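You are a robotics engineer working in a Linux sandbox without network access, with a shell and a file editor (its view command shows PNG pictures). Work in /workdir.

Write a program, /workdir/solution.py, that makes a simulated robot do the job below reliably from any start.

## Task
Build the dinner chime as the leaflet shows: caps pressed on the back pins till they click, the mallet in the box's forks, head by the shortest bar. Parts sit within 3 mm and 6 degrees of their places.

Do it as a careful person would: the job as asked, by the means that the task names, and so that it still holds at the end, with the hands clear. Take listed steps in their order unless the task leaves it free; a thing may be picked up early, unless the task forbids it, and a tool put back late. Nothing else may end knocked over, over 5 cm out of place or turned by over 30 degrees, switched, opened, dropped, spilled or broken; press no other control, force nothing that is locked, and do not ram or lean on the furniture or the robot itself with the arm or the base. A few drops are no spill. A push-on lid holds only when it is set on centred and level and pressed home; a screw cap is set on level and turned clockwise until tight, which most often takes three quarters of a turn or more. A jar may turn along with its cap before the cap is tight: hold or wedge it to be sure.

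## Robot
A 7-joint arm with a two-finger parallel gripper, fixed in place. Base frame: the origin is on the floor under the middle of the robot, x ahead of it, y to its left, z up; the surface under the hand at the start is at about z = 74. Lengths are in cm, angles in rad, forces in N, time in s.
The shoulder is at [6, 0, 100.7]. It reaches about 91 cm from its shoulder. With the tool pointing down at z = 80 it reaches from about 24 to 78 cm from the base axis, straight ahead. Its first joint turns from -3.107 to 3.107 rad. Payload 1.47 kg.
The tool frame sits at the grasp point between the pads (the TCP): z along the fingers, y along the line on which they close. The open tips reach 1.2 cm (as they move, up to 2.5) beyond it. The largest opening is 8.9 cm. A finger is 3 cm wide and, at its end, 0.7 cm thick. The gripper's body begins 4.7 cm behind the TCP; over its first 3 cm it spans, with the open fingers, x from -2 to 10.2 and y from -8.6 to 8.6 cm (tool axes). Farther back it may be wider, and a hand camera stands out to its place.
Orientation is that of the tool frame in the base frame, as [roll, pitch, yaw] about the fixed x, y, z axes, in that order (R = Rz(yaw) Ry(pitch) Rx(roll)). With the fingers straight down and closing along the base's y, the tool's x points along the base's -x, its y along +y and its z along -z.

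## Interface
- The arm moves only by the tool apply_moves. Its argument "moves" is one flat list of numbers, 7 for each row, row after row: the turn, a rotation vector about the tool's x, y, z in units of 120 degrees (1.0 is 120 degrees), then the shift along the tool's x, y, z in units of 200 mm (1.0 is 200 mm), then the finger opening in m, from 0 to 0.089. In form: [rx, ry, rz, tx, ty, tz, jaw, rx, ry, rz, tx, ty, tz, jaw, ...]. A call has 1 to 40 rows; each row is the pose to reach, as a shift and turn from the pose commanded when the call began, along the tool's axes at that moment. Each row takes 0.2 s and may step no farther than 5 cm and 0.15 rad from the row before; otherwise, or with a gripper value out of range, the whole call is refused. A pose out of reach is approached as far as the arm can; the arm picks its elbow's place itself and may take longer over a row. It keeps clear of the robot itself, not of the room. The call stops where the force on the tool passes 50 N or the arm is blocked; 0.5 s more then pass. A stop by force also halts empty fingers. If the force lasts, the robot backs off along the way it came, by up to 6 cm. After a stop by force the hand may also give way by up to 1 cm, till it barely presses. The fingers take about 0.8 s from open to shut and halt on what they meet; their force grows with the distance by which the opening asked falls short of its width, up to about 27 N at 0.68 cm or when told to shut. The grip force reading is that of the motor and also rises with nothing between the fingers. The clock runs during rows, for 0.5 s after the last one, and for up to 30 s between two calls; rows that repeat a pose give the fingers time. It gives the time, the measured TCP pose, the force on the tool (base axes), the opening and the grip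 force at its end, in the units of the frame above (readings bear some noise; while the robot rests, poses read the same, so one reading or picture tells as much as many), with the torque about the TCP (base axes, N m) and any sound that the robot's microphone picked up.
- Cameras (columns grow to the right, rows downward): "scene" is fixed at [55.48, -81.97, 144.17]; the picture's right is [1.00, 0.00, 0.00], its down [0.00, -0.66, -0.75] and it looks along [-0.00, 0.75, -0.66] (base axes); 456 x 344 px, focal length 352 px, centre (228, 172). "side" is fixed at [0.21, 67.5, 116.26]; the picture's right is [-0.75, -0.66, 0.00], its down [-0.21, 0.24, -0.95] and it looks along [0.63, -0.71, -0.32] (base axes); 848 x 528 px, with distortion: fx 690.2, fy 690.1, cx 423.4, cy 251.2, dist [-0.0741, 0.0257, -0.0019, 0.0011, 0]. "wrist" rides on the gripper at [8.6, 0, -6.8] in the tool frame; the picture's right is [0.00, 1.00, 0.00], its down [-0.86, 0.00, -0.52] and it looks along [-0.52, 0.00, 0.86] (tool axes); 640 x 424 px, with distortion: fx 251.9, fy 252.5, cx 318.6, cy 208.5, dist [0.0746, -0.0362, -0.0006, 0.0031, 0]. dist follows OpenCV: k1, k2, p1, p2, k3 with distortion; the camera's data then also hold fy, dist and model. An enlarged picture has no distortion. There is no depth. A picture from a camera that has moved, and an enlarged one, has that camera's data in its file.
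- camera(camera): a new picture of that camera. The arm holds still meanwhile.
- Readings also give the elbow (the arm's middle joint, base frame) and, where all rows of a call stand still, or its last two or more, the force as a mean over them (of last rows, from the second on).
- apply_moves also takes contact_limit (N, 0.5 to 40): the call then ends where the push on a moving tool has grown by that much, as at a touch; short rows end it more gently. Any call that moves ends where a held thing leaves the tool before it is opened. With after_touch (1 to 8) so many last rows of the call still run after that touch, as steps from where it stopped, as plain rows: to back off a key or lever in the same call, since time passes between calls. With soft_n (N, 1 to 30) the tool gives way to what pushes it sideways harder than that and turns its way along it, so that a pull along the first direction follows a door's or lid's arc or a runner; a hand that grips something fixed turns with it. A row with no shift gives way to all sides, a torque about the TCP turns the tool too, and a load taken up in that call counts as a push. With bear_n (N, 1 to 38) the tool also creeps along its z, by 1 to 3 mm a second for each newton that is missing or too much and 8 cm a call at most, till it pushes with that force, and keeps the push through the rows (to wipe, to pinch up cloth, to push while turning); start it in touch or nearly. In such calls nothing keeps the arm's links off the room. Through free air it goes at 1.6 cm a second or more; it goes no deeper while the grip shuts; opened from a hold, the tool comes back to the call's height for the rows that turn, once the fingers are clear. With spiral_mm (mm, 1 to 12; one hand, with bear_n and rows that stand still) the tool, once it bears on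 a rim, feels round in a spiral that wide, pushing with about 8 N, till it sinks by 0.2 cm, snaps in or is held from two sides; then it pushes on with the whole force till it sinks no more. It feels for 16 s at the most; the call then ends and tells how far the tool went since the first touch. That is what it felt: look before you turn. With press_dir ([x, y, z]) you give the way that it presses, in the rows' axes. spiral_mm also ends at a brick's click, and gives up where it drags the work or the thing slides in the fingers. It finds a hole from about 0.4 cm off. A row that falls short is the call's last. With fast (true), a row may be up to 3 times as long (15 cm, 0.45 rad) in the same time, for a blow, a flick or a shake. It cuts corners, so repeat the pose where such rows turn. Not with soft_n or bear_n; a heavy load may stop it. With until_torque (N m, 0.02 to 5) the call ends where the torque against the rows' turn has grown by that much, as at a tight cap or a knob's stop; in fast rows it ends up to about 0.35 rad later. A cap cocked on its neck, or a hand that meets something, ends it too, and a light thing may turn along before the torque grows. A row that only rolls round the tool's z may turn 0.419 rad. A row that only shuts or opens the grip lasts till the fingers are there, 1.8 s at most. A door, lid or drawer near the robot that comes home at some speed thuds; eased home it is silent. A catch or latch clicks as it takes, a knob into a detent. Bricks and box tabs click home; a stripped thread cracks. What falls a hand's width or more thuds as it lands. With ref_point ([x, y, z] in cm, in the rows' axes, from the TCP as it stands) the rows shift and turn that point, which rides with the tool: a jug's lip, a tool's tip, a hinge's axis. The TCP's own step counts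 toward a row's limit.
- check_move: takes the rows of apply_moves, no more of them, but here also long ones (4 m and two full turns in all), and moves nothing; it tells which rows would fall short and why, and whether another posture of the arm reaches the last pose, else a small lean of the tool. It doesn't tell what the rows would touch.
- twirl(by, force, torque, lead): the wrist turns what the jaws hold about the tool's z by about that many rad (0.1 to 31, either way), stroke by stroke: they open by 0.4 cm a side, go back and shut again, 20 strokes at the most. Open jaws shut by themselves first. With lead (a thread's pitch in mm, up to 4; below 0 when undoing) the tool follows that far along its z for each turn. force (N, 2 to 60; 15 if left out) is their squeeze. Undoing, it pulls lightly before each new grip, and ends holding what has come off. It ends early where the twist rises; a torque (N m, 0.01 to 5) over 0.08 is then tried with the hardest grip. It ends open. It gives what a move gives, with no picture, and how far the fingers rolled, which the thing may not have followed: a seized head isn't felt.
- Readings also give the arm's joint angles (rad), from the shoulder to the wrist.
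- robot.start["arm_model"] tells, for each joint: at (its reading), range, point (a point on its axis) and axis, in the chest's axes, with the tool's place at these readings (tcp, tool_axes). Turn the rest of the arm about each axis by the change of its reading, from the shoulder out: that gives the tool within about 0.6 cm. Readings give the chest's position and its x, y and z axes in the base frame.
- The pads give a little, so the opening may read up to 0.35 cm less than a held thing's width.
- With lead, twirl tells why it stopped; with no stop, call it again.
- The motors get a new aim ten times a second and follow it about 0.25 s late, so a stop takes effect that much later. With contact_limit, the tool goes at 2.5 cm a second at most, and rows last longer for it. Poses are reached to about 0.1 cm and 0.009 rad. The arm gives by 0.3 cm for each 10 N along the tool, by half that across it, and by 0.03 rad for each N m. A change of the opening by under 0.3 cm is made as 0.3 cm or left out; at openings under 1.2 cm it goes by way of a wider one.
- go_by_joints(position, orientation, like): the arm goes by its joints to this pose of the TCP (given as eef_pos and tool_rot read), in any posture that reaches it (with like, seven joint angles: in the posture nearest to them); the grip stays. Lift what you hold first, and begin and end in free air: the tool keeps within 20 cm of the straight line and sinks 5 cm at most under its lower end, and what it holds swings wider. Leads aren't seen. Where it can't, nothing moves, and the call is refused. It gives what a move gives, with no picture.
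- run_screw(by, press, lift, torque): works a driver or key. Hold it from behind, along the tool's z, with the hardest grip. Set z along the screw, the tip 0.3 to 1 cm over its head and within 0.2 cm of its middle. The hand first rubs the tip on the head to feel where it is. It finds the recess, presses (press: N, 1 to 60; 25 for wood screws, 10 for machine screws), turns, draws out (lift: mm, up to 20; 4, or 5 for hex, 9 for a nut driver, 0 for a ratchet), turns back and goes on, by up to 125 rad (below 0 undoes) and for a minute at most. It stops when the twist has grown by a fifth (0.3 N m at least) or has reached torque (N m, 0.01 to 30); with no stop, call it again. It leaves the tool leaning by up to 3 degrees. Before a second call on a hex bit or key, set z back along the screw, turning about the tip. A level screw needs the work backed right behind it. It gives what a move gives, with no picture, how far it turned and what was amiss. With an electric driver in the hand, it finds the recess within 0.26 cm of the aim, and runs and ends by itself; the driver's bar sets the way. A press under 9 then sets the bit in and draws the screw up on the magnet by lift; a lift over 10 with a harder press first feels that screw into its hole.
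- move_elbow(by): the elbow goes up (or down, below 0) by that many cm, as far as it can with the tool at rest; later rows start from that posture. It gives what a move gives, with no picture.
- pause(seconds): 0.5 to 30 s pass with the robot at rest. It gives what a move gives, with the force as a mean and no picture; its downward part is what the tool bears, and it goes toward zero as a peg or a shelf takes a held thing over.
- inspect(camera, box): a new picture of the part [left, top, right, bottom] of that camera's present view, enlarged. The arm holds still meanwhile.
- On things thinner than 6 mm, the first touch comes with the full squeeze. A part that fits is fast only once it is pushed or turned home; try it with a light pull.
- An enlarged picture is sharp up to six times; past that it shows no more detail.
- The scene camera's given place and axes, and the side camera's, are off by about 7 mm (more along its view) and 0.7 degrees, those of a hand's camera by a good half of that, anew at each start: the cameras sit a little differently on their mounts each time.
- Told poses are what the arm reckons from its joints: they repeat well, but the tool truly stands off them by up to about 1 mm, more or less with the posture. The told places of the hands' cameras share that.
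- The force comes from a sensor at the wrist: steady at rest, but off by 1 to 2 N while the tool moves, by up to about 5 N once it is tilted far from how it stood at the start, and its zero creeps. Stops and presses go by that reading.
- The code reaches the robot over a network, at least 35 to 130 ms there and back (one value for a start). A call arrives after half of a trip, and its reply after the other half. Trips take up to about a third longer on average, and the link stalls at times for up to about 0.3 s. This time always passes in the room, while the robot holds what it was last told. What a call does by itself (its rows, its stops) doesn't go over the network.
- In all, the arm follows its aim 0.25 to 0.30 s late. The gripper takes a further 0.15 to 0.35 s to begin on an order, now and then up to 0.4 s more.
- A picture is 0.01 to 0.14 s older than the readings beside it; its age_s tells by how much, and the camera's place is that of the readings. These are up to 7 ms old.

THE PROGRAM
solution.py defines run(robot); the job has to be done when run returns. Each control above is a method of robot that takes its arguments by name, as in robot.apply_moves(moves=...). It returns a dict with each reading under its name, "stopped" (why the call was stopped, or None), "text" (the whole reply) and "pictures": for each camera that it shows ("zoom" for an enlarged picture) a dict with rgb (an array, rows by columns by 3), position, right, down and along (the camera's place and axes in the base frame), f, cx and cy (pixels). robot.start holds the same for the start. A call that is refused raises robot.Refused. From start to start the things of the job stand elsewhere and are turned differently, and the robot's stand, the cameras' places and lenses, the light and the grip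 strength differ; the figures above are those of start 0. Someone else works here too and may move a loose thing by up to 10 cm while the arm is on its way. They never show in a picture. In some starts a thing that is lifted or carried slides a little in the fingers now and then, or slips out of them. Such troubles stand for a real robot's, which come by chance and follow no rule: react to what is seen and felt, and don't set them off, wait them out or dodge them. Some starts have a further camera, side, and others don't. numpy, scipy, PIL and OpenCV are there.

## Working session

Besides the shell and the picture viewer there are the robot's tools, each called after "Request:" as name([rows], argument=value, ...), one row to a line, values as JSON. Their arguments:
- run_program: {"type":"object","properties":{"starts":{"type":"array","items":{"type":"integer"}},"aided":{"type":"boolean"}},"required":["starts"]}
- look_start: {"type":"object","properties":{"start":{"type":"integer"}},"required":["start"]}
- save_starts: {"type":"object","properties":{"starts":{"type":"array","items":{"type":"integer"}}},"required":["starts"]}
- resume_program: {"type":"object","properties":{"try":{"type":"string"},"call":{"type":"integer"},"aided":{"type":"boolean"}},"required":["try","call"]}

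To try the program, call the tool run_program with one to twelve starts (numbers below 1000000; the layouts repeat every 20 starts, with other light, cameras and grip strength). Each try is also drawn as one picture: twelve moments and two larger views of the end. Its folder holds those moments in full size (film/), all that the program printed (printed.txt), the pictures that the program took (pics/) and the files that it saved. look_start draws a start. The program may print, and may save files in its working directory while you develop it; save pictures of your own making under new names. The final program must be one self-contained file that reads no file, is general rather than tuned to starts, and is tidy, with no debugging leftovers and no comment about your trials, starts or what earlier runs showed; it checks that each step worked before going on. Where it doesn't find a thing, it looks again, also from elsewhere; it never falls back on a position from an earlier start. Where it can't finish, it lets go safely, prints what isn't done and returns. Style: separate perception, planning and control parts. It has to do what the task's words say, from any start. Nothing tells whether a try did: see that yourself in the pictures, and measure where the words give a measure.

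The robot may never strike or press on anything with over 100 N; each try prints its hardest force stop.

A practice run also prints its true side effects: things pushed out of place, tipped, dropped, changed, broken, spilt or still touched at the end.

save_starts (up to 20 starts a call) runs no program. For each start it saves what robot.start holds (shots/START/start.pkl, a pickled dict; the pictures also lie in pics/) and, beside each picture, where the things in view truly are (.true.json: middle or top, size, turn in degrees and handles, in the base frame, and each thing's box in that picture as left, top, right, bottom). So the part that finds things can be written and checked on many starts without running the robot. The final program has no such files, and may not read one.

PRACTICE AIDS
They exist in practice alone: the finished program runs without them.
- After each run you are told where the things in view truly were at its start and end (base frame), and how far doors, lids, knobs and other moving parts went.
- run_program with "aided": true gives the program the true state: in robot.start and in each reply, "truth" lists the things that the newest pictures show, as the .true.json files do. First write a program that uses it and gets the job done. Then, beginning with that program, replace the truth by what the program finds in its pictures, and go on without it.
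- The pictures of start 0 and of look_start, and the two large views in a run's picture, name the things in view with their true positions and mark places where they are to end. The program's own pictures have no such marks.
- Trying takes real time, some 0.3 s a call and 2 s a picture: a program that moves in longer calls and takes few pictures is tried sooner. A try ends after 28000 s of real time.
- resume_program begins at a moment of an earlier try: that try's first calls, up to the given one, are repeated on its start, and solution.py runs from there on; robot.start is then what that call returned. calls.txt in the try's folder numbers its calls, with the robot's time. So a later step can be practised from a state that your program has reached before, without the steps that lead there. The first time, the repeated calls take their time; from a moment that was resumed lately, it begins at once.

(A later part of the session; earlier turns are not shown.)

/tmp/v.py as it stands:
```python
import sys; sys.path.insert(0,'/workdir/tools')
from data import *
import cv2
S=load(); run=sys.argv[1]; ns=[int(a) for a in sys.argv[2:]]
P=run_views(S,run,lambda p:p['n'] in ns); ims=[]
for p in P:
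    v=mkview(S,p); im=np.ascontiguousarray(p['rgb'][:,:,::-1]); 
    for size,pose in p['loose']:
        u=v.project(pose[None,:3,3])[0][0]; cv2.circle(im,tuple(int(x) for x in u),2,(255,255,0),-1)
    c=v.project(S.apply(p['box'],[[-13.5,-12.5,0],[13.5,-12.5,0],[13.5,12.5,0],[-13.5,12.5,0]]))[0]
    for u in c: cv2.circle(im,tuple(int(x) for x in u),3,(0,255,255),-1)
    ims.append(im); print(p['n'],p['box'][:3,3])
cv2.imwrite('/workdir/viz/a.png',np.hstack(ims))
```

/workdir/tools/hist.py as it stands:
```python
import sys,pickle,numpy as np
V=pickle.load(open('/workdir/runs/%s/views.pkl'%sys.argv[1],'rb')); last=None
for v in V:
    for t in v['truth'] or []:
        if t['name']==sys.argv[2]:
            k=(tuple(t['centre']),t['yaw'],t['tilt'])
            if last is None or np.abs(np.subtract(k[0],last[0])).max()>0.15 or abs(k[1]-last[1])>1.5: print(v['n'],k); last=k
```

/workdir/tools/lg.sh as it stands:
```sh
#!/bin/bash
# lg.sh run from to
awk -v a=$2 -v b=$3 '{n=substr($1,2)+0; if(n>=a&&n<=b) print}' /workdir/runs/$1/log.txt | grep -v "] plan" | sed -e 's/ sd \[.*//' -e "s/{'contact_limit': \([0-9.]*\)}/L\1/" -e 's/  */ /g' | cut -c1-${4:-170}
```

```bash
cd /workdir; python tools/story.py 022_start100 70 130 | cut -c1-200; python tools/story.py 022_start102 170 770 | cut -c1-200 | head -50; echo; python tools/story.py 022_start107 188 620 | cut -c1-200 | head -40; echo; python tools/story.py 022_start135 148 580 | cut -c1-200 | head -40
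```

```text
71 PRINT front cushion strip: a strip slipped out of the fingers 
71 ===== front cushion strip table_z 73.96 ex 
83 fit(62.84 -8.58 79.38 t90 s0.96) T[62.7 -8.6 79.3] t90 y70.0 P(c0.3 l0 t75) take83 empty put_down91 T! ex 
112 fit(58.47 -28.23 74.57 t0 s1.00) T[58.4 -28.3 74.5] t180 y-5.0 P(c0.0 l-0 t23) take112 seat120 T! confirm129 
130 ===== longest bar table_z 73.96 P(c0.3 l-0 t-55) take130
seat171 
172 FORCED DROP 3 
174 PRINT short bar: a bar slipped out of the fingers 
174 ===== short bar table_z 73.98 ex 
186 fit(61.47 -33.07 79.19 t0 s0.73) T[61.6 -33.0 79.2] t19 y-143.0 nudge186 drag188 T! bear ex 
205 fit(61.49 -33.05 79.14 t0 s0.72) T[61.6 -33.0 79.2] t19 y-143.0 nudge205 drag207 T! bear ex 
224 fit(64.81 -30.42 74.40 t0 s0.73) T[64.8 -30.5 74.3] t180 y34.0 nudge224 drag226 T! bear ex 
243 fit(67.93 -33.17 74.37 t0 s0.77) T[68.1 -33.2 74.3] t180 y35.0 P(c3.6 l8 t-28) take243 seat251 T! confirm260 
261 ===== shortest bar table_z 73.98 P(c0.7 l8 t-38) take261 seat269 
270 FORCED DROP 12 
272 PRINT shortest bar: a bar slipped out of the fingers 
272 ===== shortest bar table_z 73.98 ex 
284 fit(53.78 -41.75 80.06 t0 s0.79) T[53.9 -41.7 80.1] t164 y36.0 P(c4.5 l-0 t-13) take284 ex 
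305 fit(53.95 -41.93 80.13 t1 s0.78) T[54.1 -41.9 80.2] t164 y36.0 P(c3.6 l21 t-14) take305 empty ex 
326 fit(54.08 -41.91 80.72 t35 s0.70) T[54.2 -41.9 80.2] t162 y36.0 nudge326 drag328 ex 
343 fit(54.14 -41.89 80.50 t28 s0.84) T[54.2 -41.9 80.2] t162 y36.0 nudge343 drag345 ex 
360 fit(54.09 -41.92 80.73 t35 s0.70) T[54.2 -41.9 80.2] t162 y36.0 nudge360 drag362 ex 
377 fit(54.13 -41.90 80.51 t28 s0.84) T[54.2 -41.9 80.2] t162 y36.0 nudge377 drag379 ex 
394 fit(54.06 -41.96 80.51 t28 s0.82) T[54.2 -41.9 80.2] t163 y36.0 nudge394 drag396 ex 
411 fit(54.01 -41.96 80.71 t35 s0.68) T[54.2 -41.9 80.2] t163 y36.0 nudge411 drag413 ex 
428 fit(54.08 -41.96 80.43 t28 s0.78) T[54.2 -41.9 80.2] t163 y36.0 nudge428 drag431 
433 PRINT shortest bar: the part could not be taken 
433 ===== shortest bar table_z 73.98 ex 
447 fit(54.06 -41.90 80.08 t1 s0.61) T[54.2 -41.9 80.2] t163 y36.0 P(c6.1 l-0 t-11) take447 ex 
468 fit(54.30 -42.17 80.56 t28 s0.78) T[54.4 -42.1 80.2] t163 y35.0 nudge468 drag470 ex 
485 fit(54.06 -42.31 80.10 t1 s0.75) T[54.2 -42.3 80.1] t165 y37.0 P(c5.4 l-14 t167) take485 empty ex 
508 fit(54.07 -42.28 80.14 t3 s0.78) T[54.2 -42.3 80.1] t165 y34.0 P(c6.6 l-18 t-15) take508 ex 
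529 fit(54.15 -42.67 80.15 t2 s0.73) T[54.3 -42.7 80.1] t165 y36.0 P(c8.2 l20 t-13) nudge529 drag532 T! bear ex 
550 fit(52.33 -39.60 80.46 t28 s0.76) T[52.4 -39.6 80.2] t162 y35.0 nudge550 drag552 T! bear ex 
569 fit(50.38 -36.36 80.72 t12 s0.73) T[50.4 -36.3 80.3] t180 y26.0 P(c3.1 l9 t-26) take569 empty ex 
590 fit(49.26 -36.76 80.65 t11 s0.76) T[49.3 -36.8 80.3] t180 y20.0 P(c4.1 l-0 t150) take590 empty ex 
613 fit(50.68 -36.25 80.65 t12 s0.71) T[50.7 -36.3 80.3] t180 y19.0 P(c4.5 l-8 t-30) nudge613 drag615 T! bear 
619 PRINT shortest bar: the part could not be taken 
619 ===== shortest bar table_z 73.98 ex empty 
632 fit(50.71 -36.33 80.72 t13 s0.67) T[50.7 -36.3 80.3] t180 y19.0 P(c3.5 l-13 t-28) take632 empty ex 
653 fit(49.10 -37.06 80.07 t1 s0.65) T[49.2 -37.1 80.2] t161 y37.0 P(c2.7 l-0 t-12) take653 ex 
674 fit(49.36 -37.10 80.14 t1 s0.68) T[49.5 -37.1 80.2] t162 y30.0 P(c4.9 l7 t161) nudge674 drag676 T! bear ex 
693 fit(47.52 -33.60 79.76 t14 s0.82) T[47.6 -33.6 79.5] t170 y32.0 P(c2.0 l19 t-20) take693 seat701 T! confirm710 
711 ===== cap of the longest bar table_z 73.98 P(c0.0 l15 t-2) P(c0.0 l8 t-1) P(c0.0 l8 t-13) P(c0.0 l15 t1) take711 check720 seat723 
763 PRINT cap of the longest bar: it did not go on put_down763 T! 
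768 ===== cap of the longest bar table_z 73.98 ex


189 PRINT shortest bar: a bar slipped out of the fingers 
189 ===== shortest bar table_z 73.96 ex 
201 fit(57.17 11.87 80.10 t1 s0.75) T[57.2 11.8 80.1] t165 y3.0 P(c2.4 l1 t-100) take201 ex 
222 fit(56.93 11.88 80.06 t1 s0.75) T[56.9 11.8 80.1] t167 y4.0 P(c2.4 l-8 t80) take222 empty ex 
243 fit(56.04 11.83 79.88 t1 s0.86) T[56.1 11.7 79.7] t180 y3.0 nudge243 drag245 T! bear ex 
262 fit(56.01 11.81 79.87 t0 s0.92) T[56.1 11.7 79.7] t180 y3.0 nudge262 drag264 T! bear ex 
281 fit(55.89 11.85 79.86 t1 s0.91) T[55.9 11.8 79.7] t180 y4.0 nudge281 drag283 T! bear ex 
302 fit(54.14 11.69 79.86 t1 s0.95) T[54.2 11.6 79.7] t180 y6.0 nudge302 drag304 T! bear ex 
321 fit(54.09 12.46 79.91 t1 s0.91) T[54.1 12.4 79.7] t180 y6.0 nudge321 drag323 T! bear ex 
342 fit(52.66 19.06 79.83 t1 s0.86) T[52.7 19.0 79.7] t180 y-3.0 nudge342 drag344 T! bear ex 
361 fit(52.65 19.07 79.86 t0 s0.85) T[52.7 19.0 79.7] t180 y-3.0 nudge361 drag363 T! bear 
367 PRINT shortest bar: the part could not be taken 
367 ===== shortest bar table_z 73.96 ex 
380 fit(52.67 19.69 79.80 t0 s0.88) T[52.7 19.6 79.7] t180 y-4.0 nudge380 drag382 T! bear ex 
401 fit(52.93 26.95 79.92 t13 s0.97) T[53.0 26.9 79.7] t172 y-17.0 P(c2.7 l-1 t43) take401 empty ex 
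422 fit(53.69 26.82 79.96 t14 s0.84) T[53.8 26.7 79.7] t171 y-17.0 P(c5.4 l1 t-136) take422 empty ex 
445 fit(54.63 26.69 79.80 t9 s0.77) T[54.7 26.6 79.7] t171 y-18.0 P(c15.3 l1 t-137) nudge445 drag447 T! bear ex 
464 fit(54.09 26.85 79.93 t13 s0.97) T[54.1 26.8 79.7] t172 y-21.0 P(c4.4 l-23 t36) take464 empty ex 
487 fit(54.77 26.55 79.97 t13 s0.92) T[54.8 26.5 79.7] t171 y-13.0 P(c4.4 l24 t-135) take487 empty ex 
510 fit(55.83 26.48 79.97 t14 s0.93) T[55.9 26.4 79.7] t171 y-5.0 P(c3.7 l-17 t54) nudge510 drag512 T! bear ex 
529 fit(55.92 26.98 79.78 t9 s0.93) T[56.0 26.9 79.6] t172 y-7.0 P(c11.3 l-17 t54) take529 T! empty ex 
551 fit(55.93 26.97 79.89 t13 s0.93) T[56.0 26.9 79.6] t172 y-7.0 P(c8.4 l0 t-124) take551 empty 
559 PRINT shortest bar: the part could not be taken 
559 ===== shortest bar table_z 73.96 ex 
574 fit(57.40 26.93 79.86 t13 s0.88) T[57.5 26.9 79.6] t172 y-8.0 P(c6.1 l23 t-131) take574 ex 
595 fit(58.75 27.26 80.15 t22 s0.96) T[58.8 27.2 79.9] t165 y7.0 P(c3.4 l6 t71) take595 seat603 T! confirm612 
613 ===== cap of the longest bar table_z 73.96 P(c0.0 l15 t41) P(c0.0 l15 t45) P(c0.0 l15 t36) P(c0.0 l15 t47) take613


149 PRINT short bar: a bar slipped out of the fingers 
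149 ===== short bar table_z 73.93 ex 
161 fit(63.31 -10.45 79.96 t0 s0.71) T[63.3 -10.6 80.2] t18 y-91.0 P(c5.2 l-0 t10) take161 ex 
182 fit(63.60 -10.68 79.98 t1 s0.58) T[63.6 -10.8 80.1] t16 y-91.0 P(c7.8 l22 t10) take182 ex 
203 fit(63.92 -11.15 80.06 t1 s0.59) T[64.0 -11.3 80.1] t12 y-89.0 P(c6.7 l-0 t-168) nudge203 drag205 T! bear ex 
222 fit(64.06 -11.48 80.03 t1 s0.60) T[64.1 -11.6 80.0] t11 y-90.0 P(c8.9 l-0 t11) take222 empty ex 
243 fit(64.10 -12.13 79.87 t1 s0.70) T[64.1 -12.2 79.7] t0 y-90.0 nudge243 drag245 T! bear ex 
262 fit(64.09 -12.12 79.84 t1 s0.71) T[64.1 -12.2 79.7] t0 y-90.0 nudge262 drag264 T! bear ex 
281 fit(64.18 -12.05 79.89 t2 s0.77) T[64.2 -12.2 79.7] t0 y-91.0 P(c14.3 l20 t11) take281 empty ex 
302 fit(64.13 -12.05 79.88 t2 s0.77) T[64.2 -12.2 79.7] t0 y-92.0 nudge302 drag304 T! bear ex 
321 fit(67.23 -11.94 79.92 t1 s0.89) T[67.3 -12.0 79.7] t0 y-91.0 P(c10.3 l8 t10) take321 empty 
329 PRINT short bar: the part could not be taken 
329 ===== short bar table_z 73.93 ex 
342 fit(67.23 -11.53 79.95 t0 s0.60) T[67.3 -11.7 79.7] t0 y-90.0 P(c7.5 l-15 t11) take342 T! ex 
363 fit(67.24 -11.56 79.93 t1 s0.63) T[67.3 -11.7 79.7] t0 y-90.0 P(c14.6 l7 t10) take363 T! ex 
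384 fit(67.24 -11.58 79.95 t2 s0.58) T[67.3 -11.7 79.7] t0 y-90.0 P(c18.5 l7 t10) nudge384 drag386 ex 
401 fit(67.23 -11.57 79.99 t1 s0.59) T[67.3 -11.7 79.7] t0 y-90.0 P(c11.3 l30 t11) take401 empty ex 
422 fit(67.24 -11.55 79.94 t1 s0.74) T[67.3 -11.7 79.7] t0 y-90.0 P(c14.9 l29 t11) take422 ex 
443 fit(67.23 -11.55 79.92 t2 s0.82) T[67.3 -11.6 79.7] t0 y-89.0 P(c18.1 l7 t11) nudge443 drag445 T! bear ex 
462 fit(67.47 -9.76 79.97 t0 s0.79) T[67.5 -9.9 79.7] t0 y-87.0 P(c7.4 l0 t-168) take462 T! ex 
485 fit(67.47 -9.78 79.91 t1 s0.84) T[67.5 -9.9 79.7] t0 y-87.0 P(c11.6 l-15 t12) take485 T! ex 
506 fit(67.48 -9.78 79.94 t1 s0.82) T[67.5 -9.9 79.7] t0 y-87.0 P(c13.4 l0 t-168) nudge506 drag508 T! bear 
512 PRINT short bar: the part could not be taken 
512 ===== short bar table_z 73.93 ex 
525 fit(75.89 -9.51 77.68 t30 s0.80) T[75.8 -9.5 77.6] t26 y-72.0 P(c6.5 l12 t18) take525 put_down533 T! ex 
551 fit(43.55 -41.42 74.37 t1 s0.77) T[43.5 -41.6 74.3] t0 y176.0 P(c3.8 l0 t-46) take551 seat559 T! confirm568 
569 ===== shortest bar table_z 73.93 P(c0.3 l-0 t2) take569 seat578 
579 FORCED DROP 12
```

```bash
cd /workdir && tools/lg.sh 022_start102 700 745 200 | grep -v "update\|TRUE" | cut -c1-190; python tools/hist.py 022_start102 "short chime bar" | tail -8; grep -h -A3 "limit': 10.0" runs/021_start123/log.txt | grep " o 3.1" | cut -c1-100 | head -8; python /tmp/v.py 022_start102 722 725
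```

```text
[700 1080s] apply 1 [47.02, -33.48, 81.92] F [-0.1, 0.1, -0.7] o 3.24 g 27.9 J -0.2 2.3 0.5 0.2 -0.1 e127 
[701 1082s] apply 6 L10.0 [46.96, -33.48, 84.41] F [-0.1, 0.3, -1.6] o 3.24 g 27.7 J -0.3 2.3 0.4 0.3 0.0 e128 
[701 1082s] -- seat
[702 1082s] apply 2 [46.97, -33.46, 87.02] F [0.2, 0.3, -1.7] o 3.24 g 27.6 J -0.3 2.3 0.3 0.3 0.1 e129 
[703 1084s] apply 7 [46.45, -46.25, 86.92] F [0.2, 0.4, -1.7] o 3.24 g 27.8 J -0.4 1.7 0.2 0.8 -0.0 e124 
[704 1084s] in_hand bar (-0.49 -0.06 2.52|-180.0 10.1 179.9) <0.00 -0.06 -0.40|0.0 -2.1 0.1> sup 0.83 seen 0.79 err 0.47
[704 1084s] fit_box box (52.55 -40.09 78.43|-0.0 -0.0 -145.0) <-0.11 0.09 0.05|-0.0 -0.0 0.0> sup 0.79 seen 0.51 err 0.66
[705 1087s] apply 7 L6.0 [46.56, -46.21, 84.55] F [0.1, 0.4, -1.5] o 3.24 g 28.4 J -0.4 1.8 0.2 0.7 -0.0 e123 
[706 1087s] in_hand bar (-0.48 -0.06 2.52|-180.0 10.1 179.8) <-0.00 0.00 -0.00|0.0 0.0 0.0> sup 0.82 seen 0.79 err 0.44
[706 1087s] fit_box box (52.56 -40.04 78.42|0.0 -0.0 -145.1) <-0.04 -0.04 0.04|0.0 -0.0 -0.1> sup 0.80 seen 0.45 err 0.73
[707 1089s] apply 3 [46.53, -46.21, 84.44] F [0.2, 0.3, -1.4] o 3.24 g 27.6 J -0.4 1.8 0.2 0.7 -0.0 e124 
[708 1092s] apply 13 L4.0 [46.48, -46.19, 82.46] F [-0.8, -0.6, -0.3] o 3.24 g 28.0 J -0.4 1.8 0.3 0.7 -0.0 e123 stopped in row 13: TOUCH
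[709 1094s] apply 1 [46.47, -46.12, 82.43] F [0.4, 0.4, -0.8] o 4.21 g 0.0 J -0.4 1.8 0.3 0.7 -0.0 e123 
[710 1096s] apply 7 [46.48, -46.1, 87.01] F [0.2, 0.2, -1.0] o 4.21 g 0.0 J -0.4 1.8 0.2 0.8 -0.0 e124 
[710 1096s] -- confirm
[711 1096s] fit_box box (52.52 -40.07 78.44|-0.0 -0.0 -145.0) <0.05 -0.00 0.06|-0.0 -0.0 0.1> sup 0.81 seen 0.57 err 0.75
[711 1096s] sight_seated bar (46.43 -46.08 79.74|-0.0 -0.0 -0.2) <-0.07 0.03 0.00|-0.0 -0.0 -0.2> sup 1.00 seen 1.00 err 0.39
[711 1096s] ===== cap of the longest bar table_z 73.98
[711 1096s] -- take
[712 1098s] apply 5 [41.96, -57.46, 87.0] F [0.4, 0.1, -1.0] o 4.91 g 0.0 J -0.4 1.5 0.3 0.8 -0.1 e121 
[714 1098s] follow cap (42.04 -57.39 74.78|-0.0 -0.0 0.0) <0.01 -0.02 0.00|-0.0 -0.0 0.0> sup 0.98 seen 1.00 err 0.22
[715 1102s] apply 17 L6.0 [42.15, -57.45, 79.78] F [0.4, 0.1, -0.8] o 2.92 g 0.1 J -0.3 1.6 0.4 0.6 -0.2 e118 
[717 1103s] apply 2 L6.0 [42.05, -57.52, 79.25] F [0.3, 0.4, -0.7] o 2.92 g 0.1 J -0.3 1.6 0.4 0.6 -0.2 e118 
[718 1105s] apply 8 L4.0 [42.06, -57.34, 77.05] F [0.2, 0.1, -0.7] o 2.92 g 0.1 J -0.3 1.6 0.4 0.6 -0.2 e117 
[719 1107s] apply 1 [42.06, -57.34, 77.08] F [0.2, 0.2, -0.8] o 1.59 g 27.2 J -0.3 1.6 0.4 0.6 -0.2 e117 
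[720 1108s] apply 5 L10.0 [42.1, -57.41, 79.56] F [0.4, 0.1, -0.9] o 1.59 g 27.3 J -0.3 1.6 0.4 0.6 -0.2 e118 
[720 1108s] -- check
[721 1110s] apply 4 [42.0, -57.39, 86.97] F [0.2, 0.5, -0.9] o 1.59 g 27.6 J -0.4 1.5 0.3 0.7 -0.1 e121 
[722 1113s] apply 11 [48.38, -36.5, 97.21] F [0.2, 0.0, -1.0] o 1.59 g 27.8 J -0.3 2.0 0.1 0.7 -0.0 e129 
[723 1113s] fit_box box (52.50 -40.09 78.38|-0.0 0.0 -145.0) <0.03 0.00 0.00|-0.0 0.0 -0.0> sup 0.88 seen 0.69 err 0.56
[723 1113s] sight_seated strip (56.01 -44.93 78.88|0.0 0.0 -0.2) <0.12 -0.00 0.00|0.0 0.0 -0.2> sup 0.98 seen 0.31 err 0.38
[723 1113s] sight_seated strip (50.89 -37.62 78.88|-0.0 -0.0 0.1) <0.07 0.08 0.00|-0.0 -0.0 0.1> sup 0.91 seen 0.31 err 0.17
[723 1113s] sight_seated bar (60.32 -36.54 79.68|-0.0 0.0 -0.2) <0.08 -0.04 -0.00|-0.0 0.0 -0.2> sup 1.00 seen 1.00 err 0.54
[723 1113s] sight_seated bar (55.68 -39.76 79.69|-0.0 0.0 -0.8) <0.03 -0.05 0.01|-0.0 0.0 -0.8> sup 1.00 seen 1.00 err 0.34
[723 1113s] sight_seated bar (51.03 -43.06 79.68|0.0 -0.0 -0.4) <-0.03 -0.14 0.00|0.0 -0.0 -0.4> sup 0.67 seen 1.00 err 0.40
[723 1113s] sight_seated bar (46.33 -46.13 79.68|0.0 -0.0 -0.4) <-0.14 -0.00 -0.00|0.0 -0.0 -0.4> sup 0.99 seen 1.00 err 0.58
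[723 1113s] -- seat
[724 1115s] apply 9 [63.32, -40.77, 87.0] F [-0.1, 0.3, -0.8] o 1.59 g 27.8 J -0.2 1.4 0.2 0.8 -0.0 e119 
[726 1115s] in_hand cap (-0.51 -0.03 2.20|-179.9 15.0 -179.7) <-0.12 -0.03 -0.00|-0.0 -0.0 -0.0> sup 0.84 seen 1.00 err 0.62
[726 1115s] fit_box box (52.39 -39.91 78.36|-0.0 0.0 -144.9) <-0.01 -0.20 -0.02|-0.0 0.0 0.2> sup 0.68 seen 0.28 err 0.68
[727 1118s] apply 10 [47.39, -35.76, 98.76] F [-0.1, 0.3, -1.3] o 1.59 g 28.2 J -0.4 2.1 -0.0 0.6 0.0 e130 
[728 1118s] fit_box box (52.48 -40.07 78.38|-0.0 0.0 -145.0) <0.00 -0.02 -0.00|-0.0 0.0 0.0> sup 0.91 seen 0.70 err 0.56
[729 1121s] apply 10 [63.22, -40.8, 87.0] F [0.3, 0.2, -0.9] o 1.59 g 27.6 J -0.3 1.4 0.2 0.8 -0.0 e119 
[731 1121s] in_hand cap (-0.51 -0.03 2.20|-179.9 15.0 -179.7) <-0.01 -0.01 -0.00|-0.0 -0.0 0.0> sup 0.84 seen 1.00 err 0.70
[731 1121s] fit_box box (52.40 -39.94 78.36|-0.0 0.0 -144.9) <-0.01 -0.16 -0.02|-0.0 0.0 0.1> sup 0.65 seen 0.29 err 0.59
[732 1124s] apply 10 [47.38, -35.63, 98.73] F [0.2, 0.2, -1.0] o 1.59 g 27.6 J -0.4 2.1 -0.0 0.6 0.0 e130 
[733 1124s] fit_box box (52.50 -40.09 78.35|-0.0 0.0 -145.0) <-0.00 0.02 -0.03|-0.0 0.0 0.0> sup 0.89 seen 0.70 err 0.55
[734 1127s] apply 10 [63.19, -40.8, 87.0] F [-0.1, 0.4, -0.9] o 1.59 g 28.2 J -0.3 1.4 0.2 0.8 -0.0 e119 
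[736 1127s] in_hand cap (-0.54 -0.03 2.19|-179.9 15.0 -179.7) <0.03 -0.01 -0.00|0.0 0.0 -0.0> sup 0.67 seen 1.00 err 0.55
[736 1127s] fit_box box (52.40 -39.92 78.38|-0.0 0.0 -144.9) <-0.02 -0.19 -0.00|-0.0 0.0 0.1> sup 0.69 seen 0.30 err 0.67
[737 1130s] apply 10 [47.32, -35.69, 98.63] F [0.1, 0.3, -1.4] o 1.59 g 28.0 J -0.4 2.1 0.0 0.6 -0.0 e130 
[738 1130s] fit_box box (52.48 -40.05 78.36|-0.0 0.0 -145.0) <-0.01 -0.05 -0.02|-0.0 0.0 -0.0> sup 0.90 seen 0.70 err 0.57
[739 1133s] apply 10 [63.1, -40.84, 86.98] F [-0.3, 0.5, -0.8] o 1.59 g 27.7 J -0.3 1.4 0.2 0.8 -0.0 e119 
[741 1133s] in_hand cap (-0.54 -0.03 2.19|-179.9 15.0 -179.7) <0.00 0.00 -0.00|0.0 -0.0 -0.0> sup 0.68 seen 1.00 err 0.65
[741 1133s] fit_box box (52.40 -39.92 78.36|-0.0 0.0 -144.9) <-0.01 -0.15 -0.02|-0.0 0.0 0.1> sup 0.67 seen 0.30 err 0.66
[742 1136s] apply 10 [47.36, -35.64, 98.68] F [0.3, 0.3, -1.1] o 1.59 g 27.5 J -0.4 2.1 -0.0 0.6 -0.0 e130 
[743 1136s] fit_box box (52.47 -40.07 78.38|-0.0 0.0 -145.0) <0.02 0.02 -0.00|-0.0 0.0 0.0> sup 0.89 seen 0.70 err 0.55
[744 1139s] apply 10 [63.18, -40.79, 86.92] F [0.2, 0.3, -1.0] o 1.59 g 27.9 J -0.3 1.4 0.2 0.8 -0.0 e119 
233 ((68.1, -33.2, 74.3), 35.0, 180)
254 ((50.3, -42.9, 84.4), 36.0, 180)
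256 ((50.8, -43.1, 82.1), 36.0, 179)
261 ((50.8, -43.2, 79.7), 36.0, 180)
498 ((50.6, -43.3, 79.7), 36.0, 180)
580 ((50.9, -43.2, 79.7), 36.0, 180)
643 ((51.1, -43.0, 79.7), 35.0, 180)
683 ((51.1, -42.8, 80.6), 37.0, 169)
725 [ 52.49523745 -40.08558491  78.38236481]
```

View /workdir/runs/022_start102/film.png

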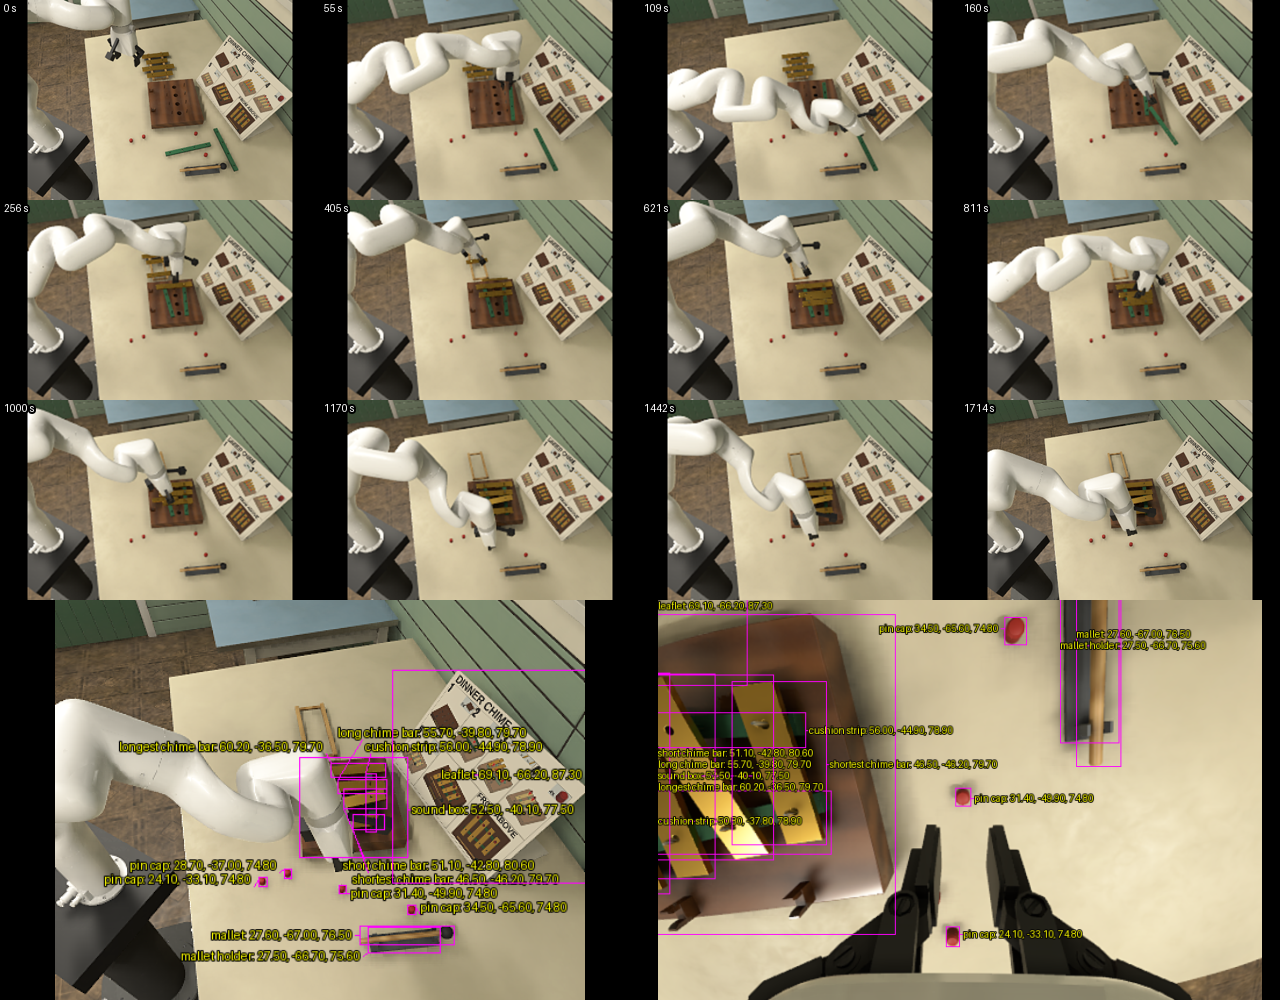

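```bash
cd /workdir && wc -l src/*.py && cat src/10_model.py src/15_kit.py
```

```text
    92 src/10_model.py
   138 src/15_kit.py
   261 src/20_view.py
   189 src/25_detect.py
   155 src/27_stray.py
   215 src/30_scene.py
   416 src/40_plan.py
   164 src/50_arm.py
   428 src/60_job.py
    54 src/probe_base.py
  2112 total
"""Build the dinner chime: strips on the pin rows, bars on the pins, caps on the back pins, mallet in the forks.

Parts of this file: geometry, the kit's shapes, perception, planning, control, and the job itself.
Lengths are in cm and angles in rad; poses are 4 x 4 matrices in the base frame.
"""
import math
from collections import Counter
from contextlib import suppress
from copy import copy
from dataclasses import dataclass, field, replace
from itertools import combinations, product

import cv2
import numpy as np
from scipy import ndimage
from scipy.spatial.transform import Rotation

rad = math.radians

# ---------------------------------------------------------------------------------------------------------------------
# Geometry
# ---------------------------------------------------------------------------------------------------------------------

UP = np.array([0.0, 0.0, 1.0])


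def wrap(angle):
    return (angle + math.pi) % (2 * math.pi) - math.pi


def pose_of(rotation, position):
    pose = np.eye(4)
    pose[:3, :3] = rotation
    pose[:3, 3] = position
    return pose


def twist(six):
    """The pose made of a shift (first three) and a rotation vector (last three)."""
    return pose_of(cv2.Rodrigues(np.array(six[3:], float))[0], six[:3])


def flat_pose(x, y, z, yaw=0.0):
    return twist([x, y, z, 0.0, 0.0, yaw])


def inverse(pose):
    return pose_of(pose[:3, :3].T, -pose[:3, :3].T @ pose[:3, 3])


def apply(pose, points):
    return np.asarray(points, float) @ pose[:3, :3].T + pose[:3, 3]


def shifted(pose, shift):
    return pose_of(pose[:3, :3], pose[:3, 3] + shift)


def yaw_of(pose):
    return math.atan2(pose[1, 0], pose[0, 0])


def tilt_of(pose):
    return math.acos(np.clip(pose[2, 2], -1, 1))


def turn_between(a, b):
    return Rotation.from_matrix(a[:3, :3].T @ b[:3, :3]).as_rotvec()


def unit(vector):
    return vector / max(np.linalg.norm(vector), 1e-9)


def gap_xy(a, b):
    return math.hypot(a[0, 3] - b[0, 3], a[1, 3] - b[1, 3])


def cuboid(size, centre=(0, 0, 0)):
    signs = np.array([[x, y, z] for x in (-1, 1) for y in (-1, 1) for z in (-1, 1)])
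    return signs * np.array(size) / 2 + centre


def ring(radius, centre=(0, 0, 0), count=20):
    angles = np.arange(count) * 2 * math.pi / count
    return np.column_stack([radius * np.cos(angles), radius * np.sin(angles), np.zeros(count)]) + centre


def ball(radius, centre):
    return np.vstack([ring(radius * math.cos(a), np.add(centre, UP * radius * math.sin(a)), 24)
                      for a in np.linspace(-1.45, 1.45, 13)])


# ---------------------------------------------------------------------------------------------------------------------
# The kit and the hand
# ---------------------------------------------------------------------------------------------------------------------

TABLE_Z = 74.0
BOX_SIZE = (27.0, 25.0, 4.0)
BOX_HEIGHT = 4.4
PIN_HEIGHT = 2.7
BAR_LENGTHS = (19.0, 17.0, 15.0, 13.0)
BAR_XS = (-8.4, -2.8, 2.8, 8.4)
BAR_ROW_Y = 1.5
BAR_HOLE_SHARE = 0.276
SOUND_HOLE_RADIUS, PIN_HOLE_RADIUS = 1.1, 0.3
RACK_HEIGHT = 1.4
MALLET_SEAT = (0.03, -10.92, 1.92)
FORK_XS = (-6.47, 6.03)
HEAD_X, HEAD_RADIUS, SHAFT_END = 8.5, 1.35, 7.2
CAP_PROFILE = ((0.8, -0.8), (0.8, 0.5), (0.6, 0.8))


@dataclass(eq=False)
class Piece:
    """A convex body (or a flat patch) of one shade, whose outline is searched for in pictures."""
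    points: np.ndarray
    shade: str
    spacing: float
    top_only: bool = False
    layer: int = 0          # hides the pieces of its own layer and of those under it
    hollow: bool = False    # its shade lies round it


@dataclass(eq=False)
class Shape:
    """A kind of thing. Parts have their origin in the middle and x along their length."""
    kind: str
    size: tuple
    pieces: list
    holes: tuple = ()
    play: float = 0.0       # how far its pieces may be off their places


def cylinder_along_x(radius, start, end):
    return np.vstack([ring(radius, (0, 0, x), 16)[:, [2, 0, 1]] for x in (start, end)])


BOX = Shape("box", BOX_SIZE,
            [Piece(cuboid(BOX_SIZE, (0, 0, -BOX_SIZE[2] / 2)), "wood", 0.5, top_only=True, layer=-1)]
            + [Piece(ring(SOUND_HOLE_RADIUS, (x, BAR_ROW_Y, 0), 24), "hole", 0.3) for x in BAR_XS])
STRIP = Shape("strip", (21.0, 1.75, 1.0), [Piece(cuboid((21.0, 1.75, 1.0)), "green", 0.25)], (-8.44, -2.81, 2.81, 8.44))
BARS = [Shape("bar", (length, 3.2, 0.6), [Piece(cuboid((length, 3.2, 0.6)), "brass", 0.25)],
              (-BAR_HOLE_SHARE * length, BAR_HOLE_SHARE * length)) for length in BAR_LENGTHS]
CAP = Shape("cap", (1.6, 1.6, 1.6), [Piece(np.vstack([ring(radius, (0, 0, z)) for radius, z in CAP_PROFILE]), "maroon", 0.12)])
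MALLET = Shape("mallet", (19.7, 1.1, 1.1),
               [Piece(cylinder_along_x(0.55, -9.85, SHAFT_END), "tan", 0.3), Piece(ball(HEAD_RADIUS, (HEAD_X, 0, 0)), "dark", 0.15)])


def pin_xy(column, back):
    """Where a pin stands on the box. The box's origin is the middle of its top, with y toward the back."""
    return BAR_XS[column], BAR_ROW_Y + (1 if back else -1) * BAR_HOLE_SHARE * BAR_LENGTHS[column]


@dataclass(eq=False)
class Step:
    """One part of the leaflet's build, with its seat in the box's frame."""
    name: str
    shape: Shape
    seat: np.ndarray
    entry: float            # how far over its seat the part first meets a pin or fork


def leaflet_steps():
    steps = []
    for back, name in ((True, "back"), (False, "front")):
        (x0, y0), (x1, y1) = pin_xy(0, back), pin_xy(3, back)
        seat = flat_pose((x0 + x1) / 2, (y0 + y1) / 2, 0.5, math.atan2(y1 - y0, x1 - x0))
        steps.append(Step(f"{name} cushion strip", STRIP, seat, PIN_HEIGHT))
    names = ("longest", "long", "short", "shortest")
    for name, bar, x in zip(names, BARS, BAR_XS):
        steps.append(Step(f"{name} bar", bar, flat_pose(x, BAR_ROW_Y, 1.3, math.pi / 2), PIN_HEIGHT - 1.0))
    for column, name in enumerate(names):
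        steps.append(Step(f"cap of the {name} bar", CAP, flat_pose(*pin_xy(column, True), 2.6), PIN_HEIGHT - 1.8))
    return steps + [Step("mallet", MALLET, flat_pose(*MALLET_SEAT), 1.25)]


def assembly(steps):
    """The box with the parts of these steps on it, as one shape."""
    layers = {"strip": 1, "bar": 2, "cap": 3, "mallet": 3}
    parts = [Piece(apply(step.seat, piece.points), piece.shade, 3 * piece.spacing, layer=layers[step.shape.kind])
             for step in steps for piece in step.shape.pieces]
    return Shape("box", BOX_SIZE, BOX.pieces + parts, play=0.12)


def close_up(shape):
    """A part as it shows from near by, with the rims of its holes."""
    rims = [Piece(ring(PIN_HOLE_RADIUS, (x, 0, shape.size[2] / 2)), shape.pieces[0].shade, 0.15, layer=1, hollow=True)
            for x in shape.holes]
    return replace(shape, pieces=shape.pieces + rims, play=0.025)


def likenesses(shape):
    """The turns about its upright axis that leave a part as it was."""
    count = {"cap": 24, "mallet": 1}.get(shape.kind, 2)
    return [flat_pose(0, 0, 0, 2 * math.pi * k / count) for k in range(count)]


def spine_of(shape, pose, share=1.0):
    """Points along a part's middle line."""
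    return apply(pose, np.linspace(-share / 2, share / 2, 9)[:, None] * [shape.size[0], 0, 0])


def on_edge(shape, pose):
    return bool(shape.holes) and abs(pose[2, 1]) > math.sin(rad(45))


def envelope(shape, pose, margin=0.25):
    """Convex bodies that hold a part with some margin."""
    bounds = [(piece.points.min(axis=0), piece.points.max(axis=0)) for piece in shape.pieces]
    return [apply(pose, cuboid(high - low + 2 * margin, (high + low) / 2)) for low, high in bounds]


def tip_length(opening):
    """How far the finger tips reach beyond the TCP."""
    return float(np.interp(opening, [0.0, 1.8, 3.0, 4.2, 6.0, 8.9], [2.46, 2.54, 2.5, 2.4, 2.13, 1.25]))


def finger_hulls(opening):
    """Convex bodies, in the tool frame, that hold all that the hand camera sees of the two fingers."""
    tip, inner = tip_length(opening), opening / 2
    hulls = []
    for side in (-1, 1):
        pad = [[x, side * y, z] for x in (-1.75, 1.75)
               for y, z in ((inner - 0.1, tip + 0.1), (inner + 0.95, tip + 0.1), (inner - 0.1, tip - 6.5), (inner + 1.6, tip - 4.5))]
        links = [[x, side * y, z] for x in (-2.0, 2.0)
                 for y, z in ((inner + 0.1, tip - 4.2), (inner + 2.0, tip - 4.0), (inner - 0.2, tip - 7.5), (7.5, -5.5), (0.0, -6.0))]
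        hulls += [np.array(pad), np.array(links)]
    return hulls
```

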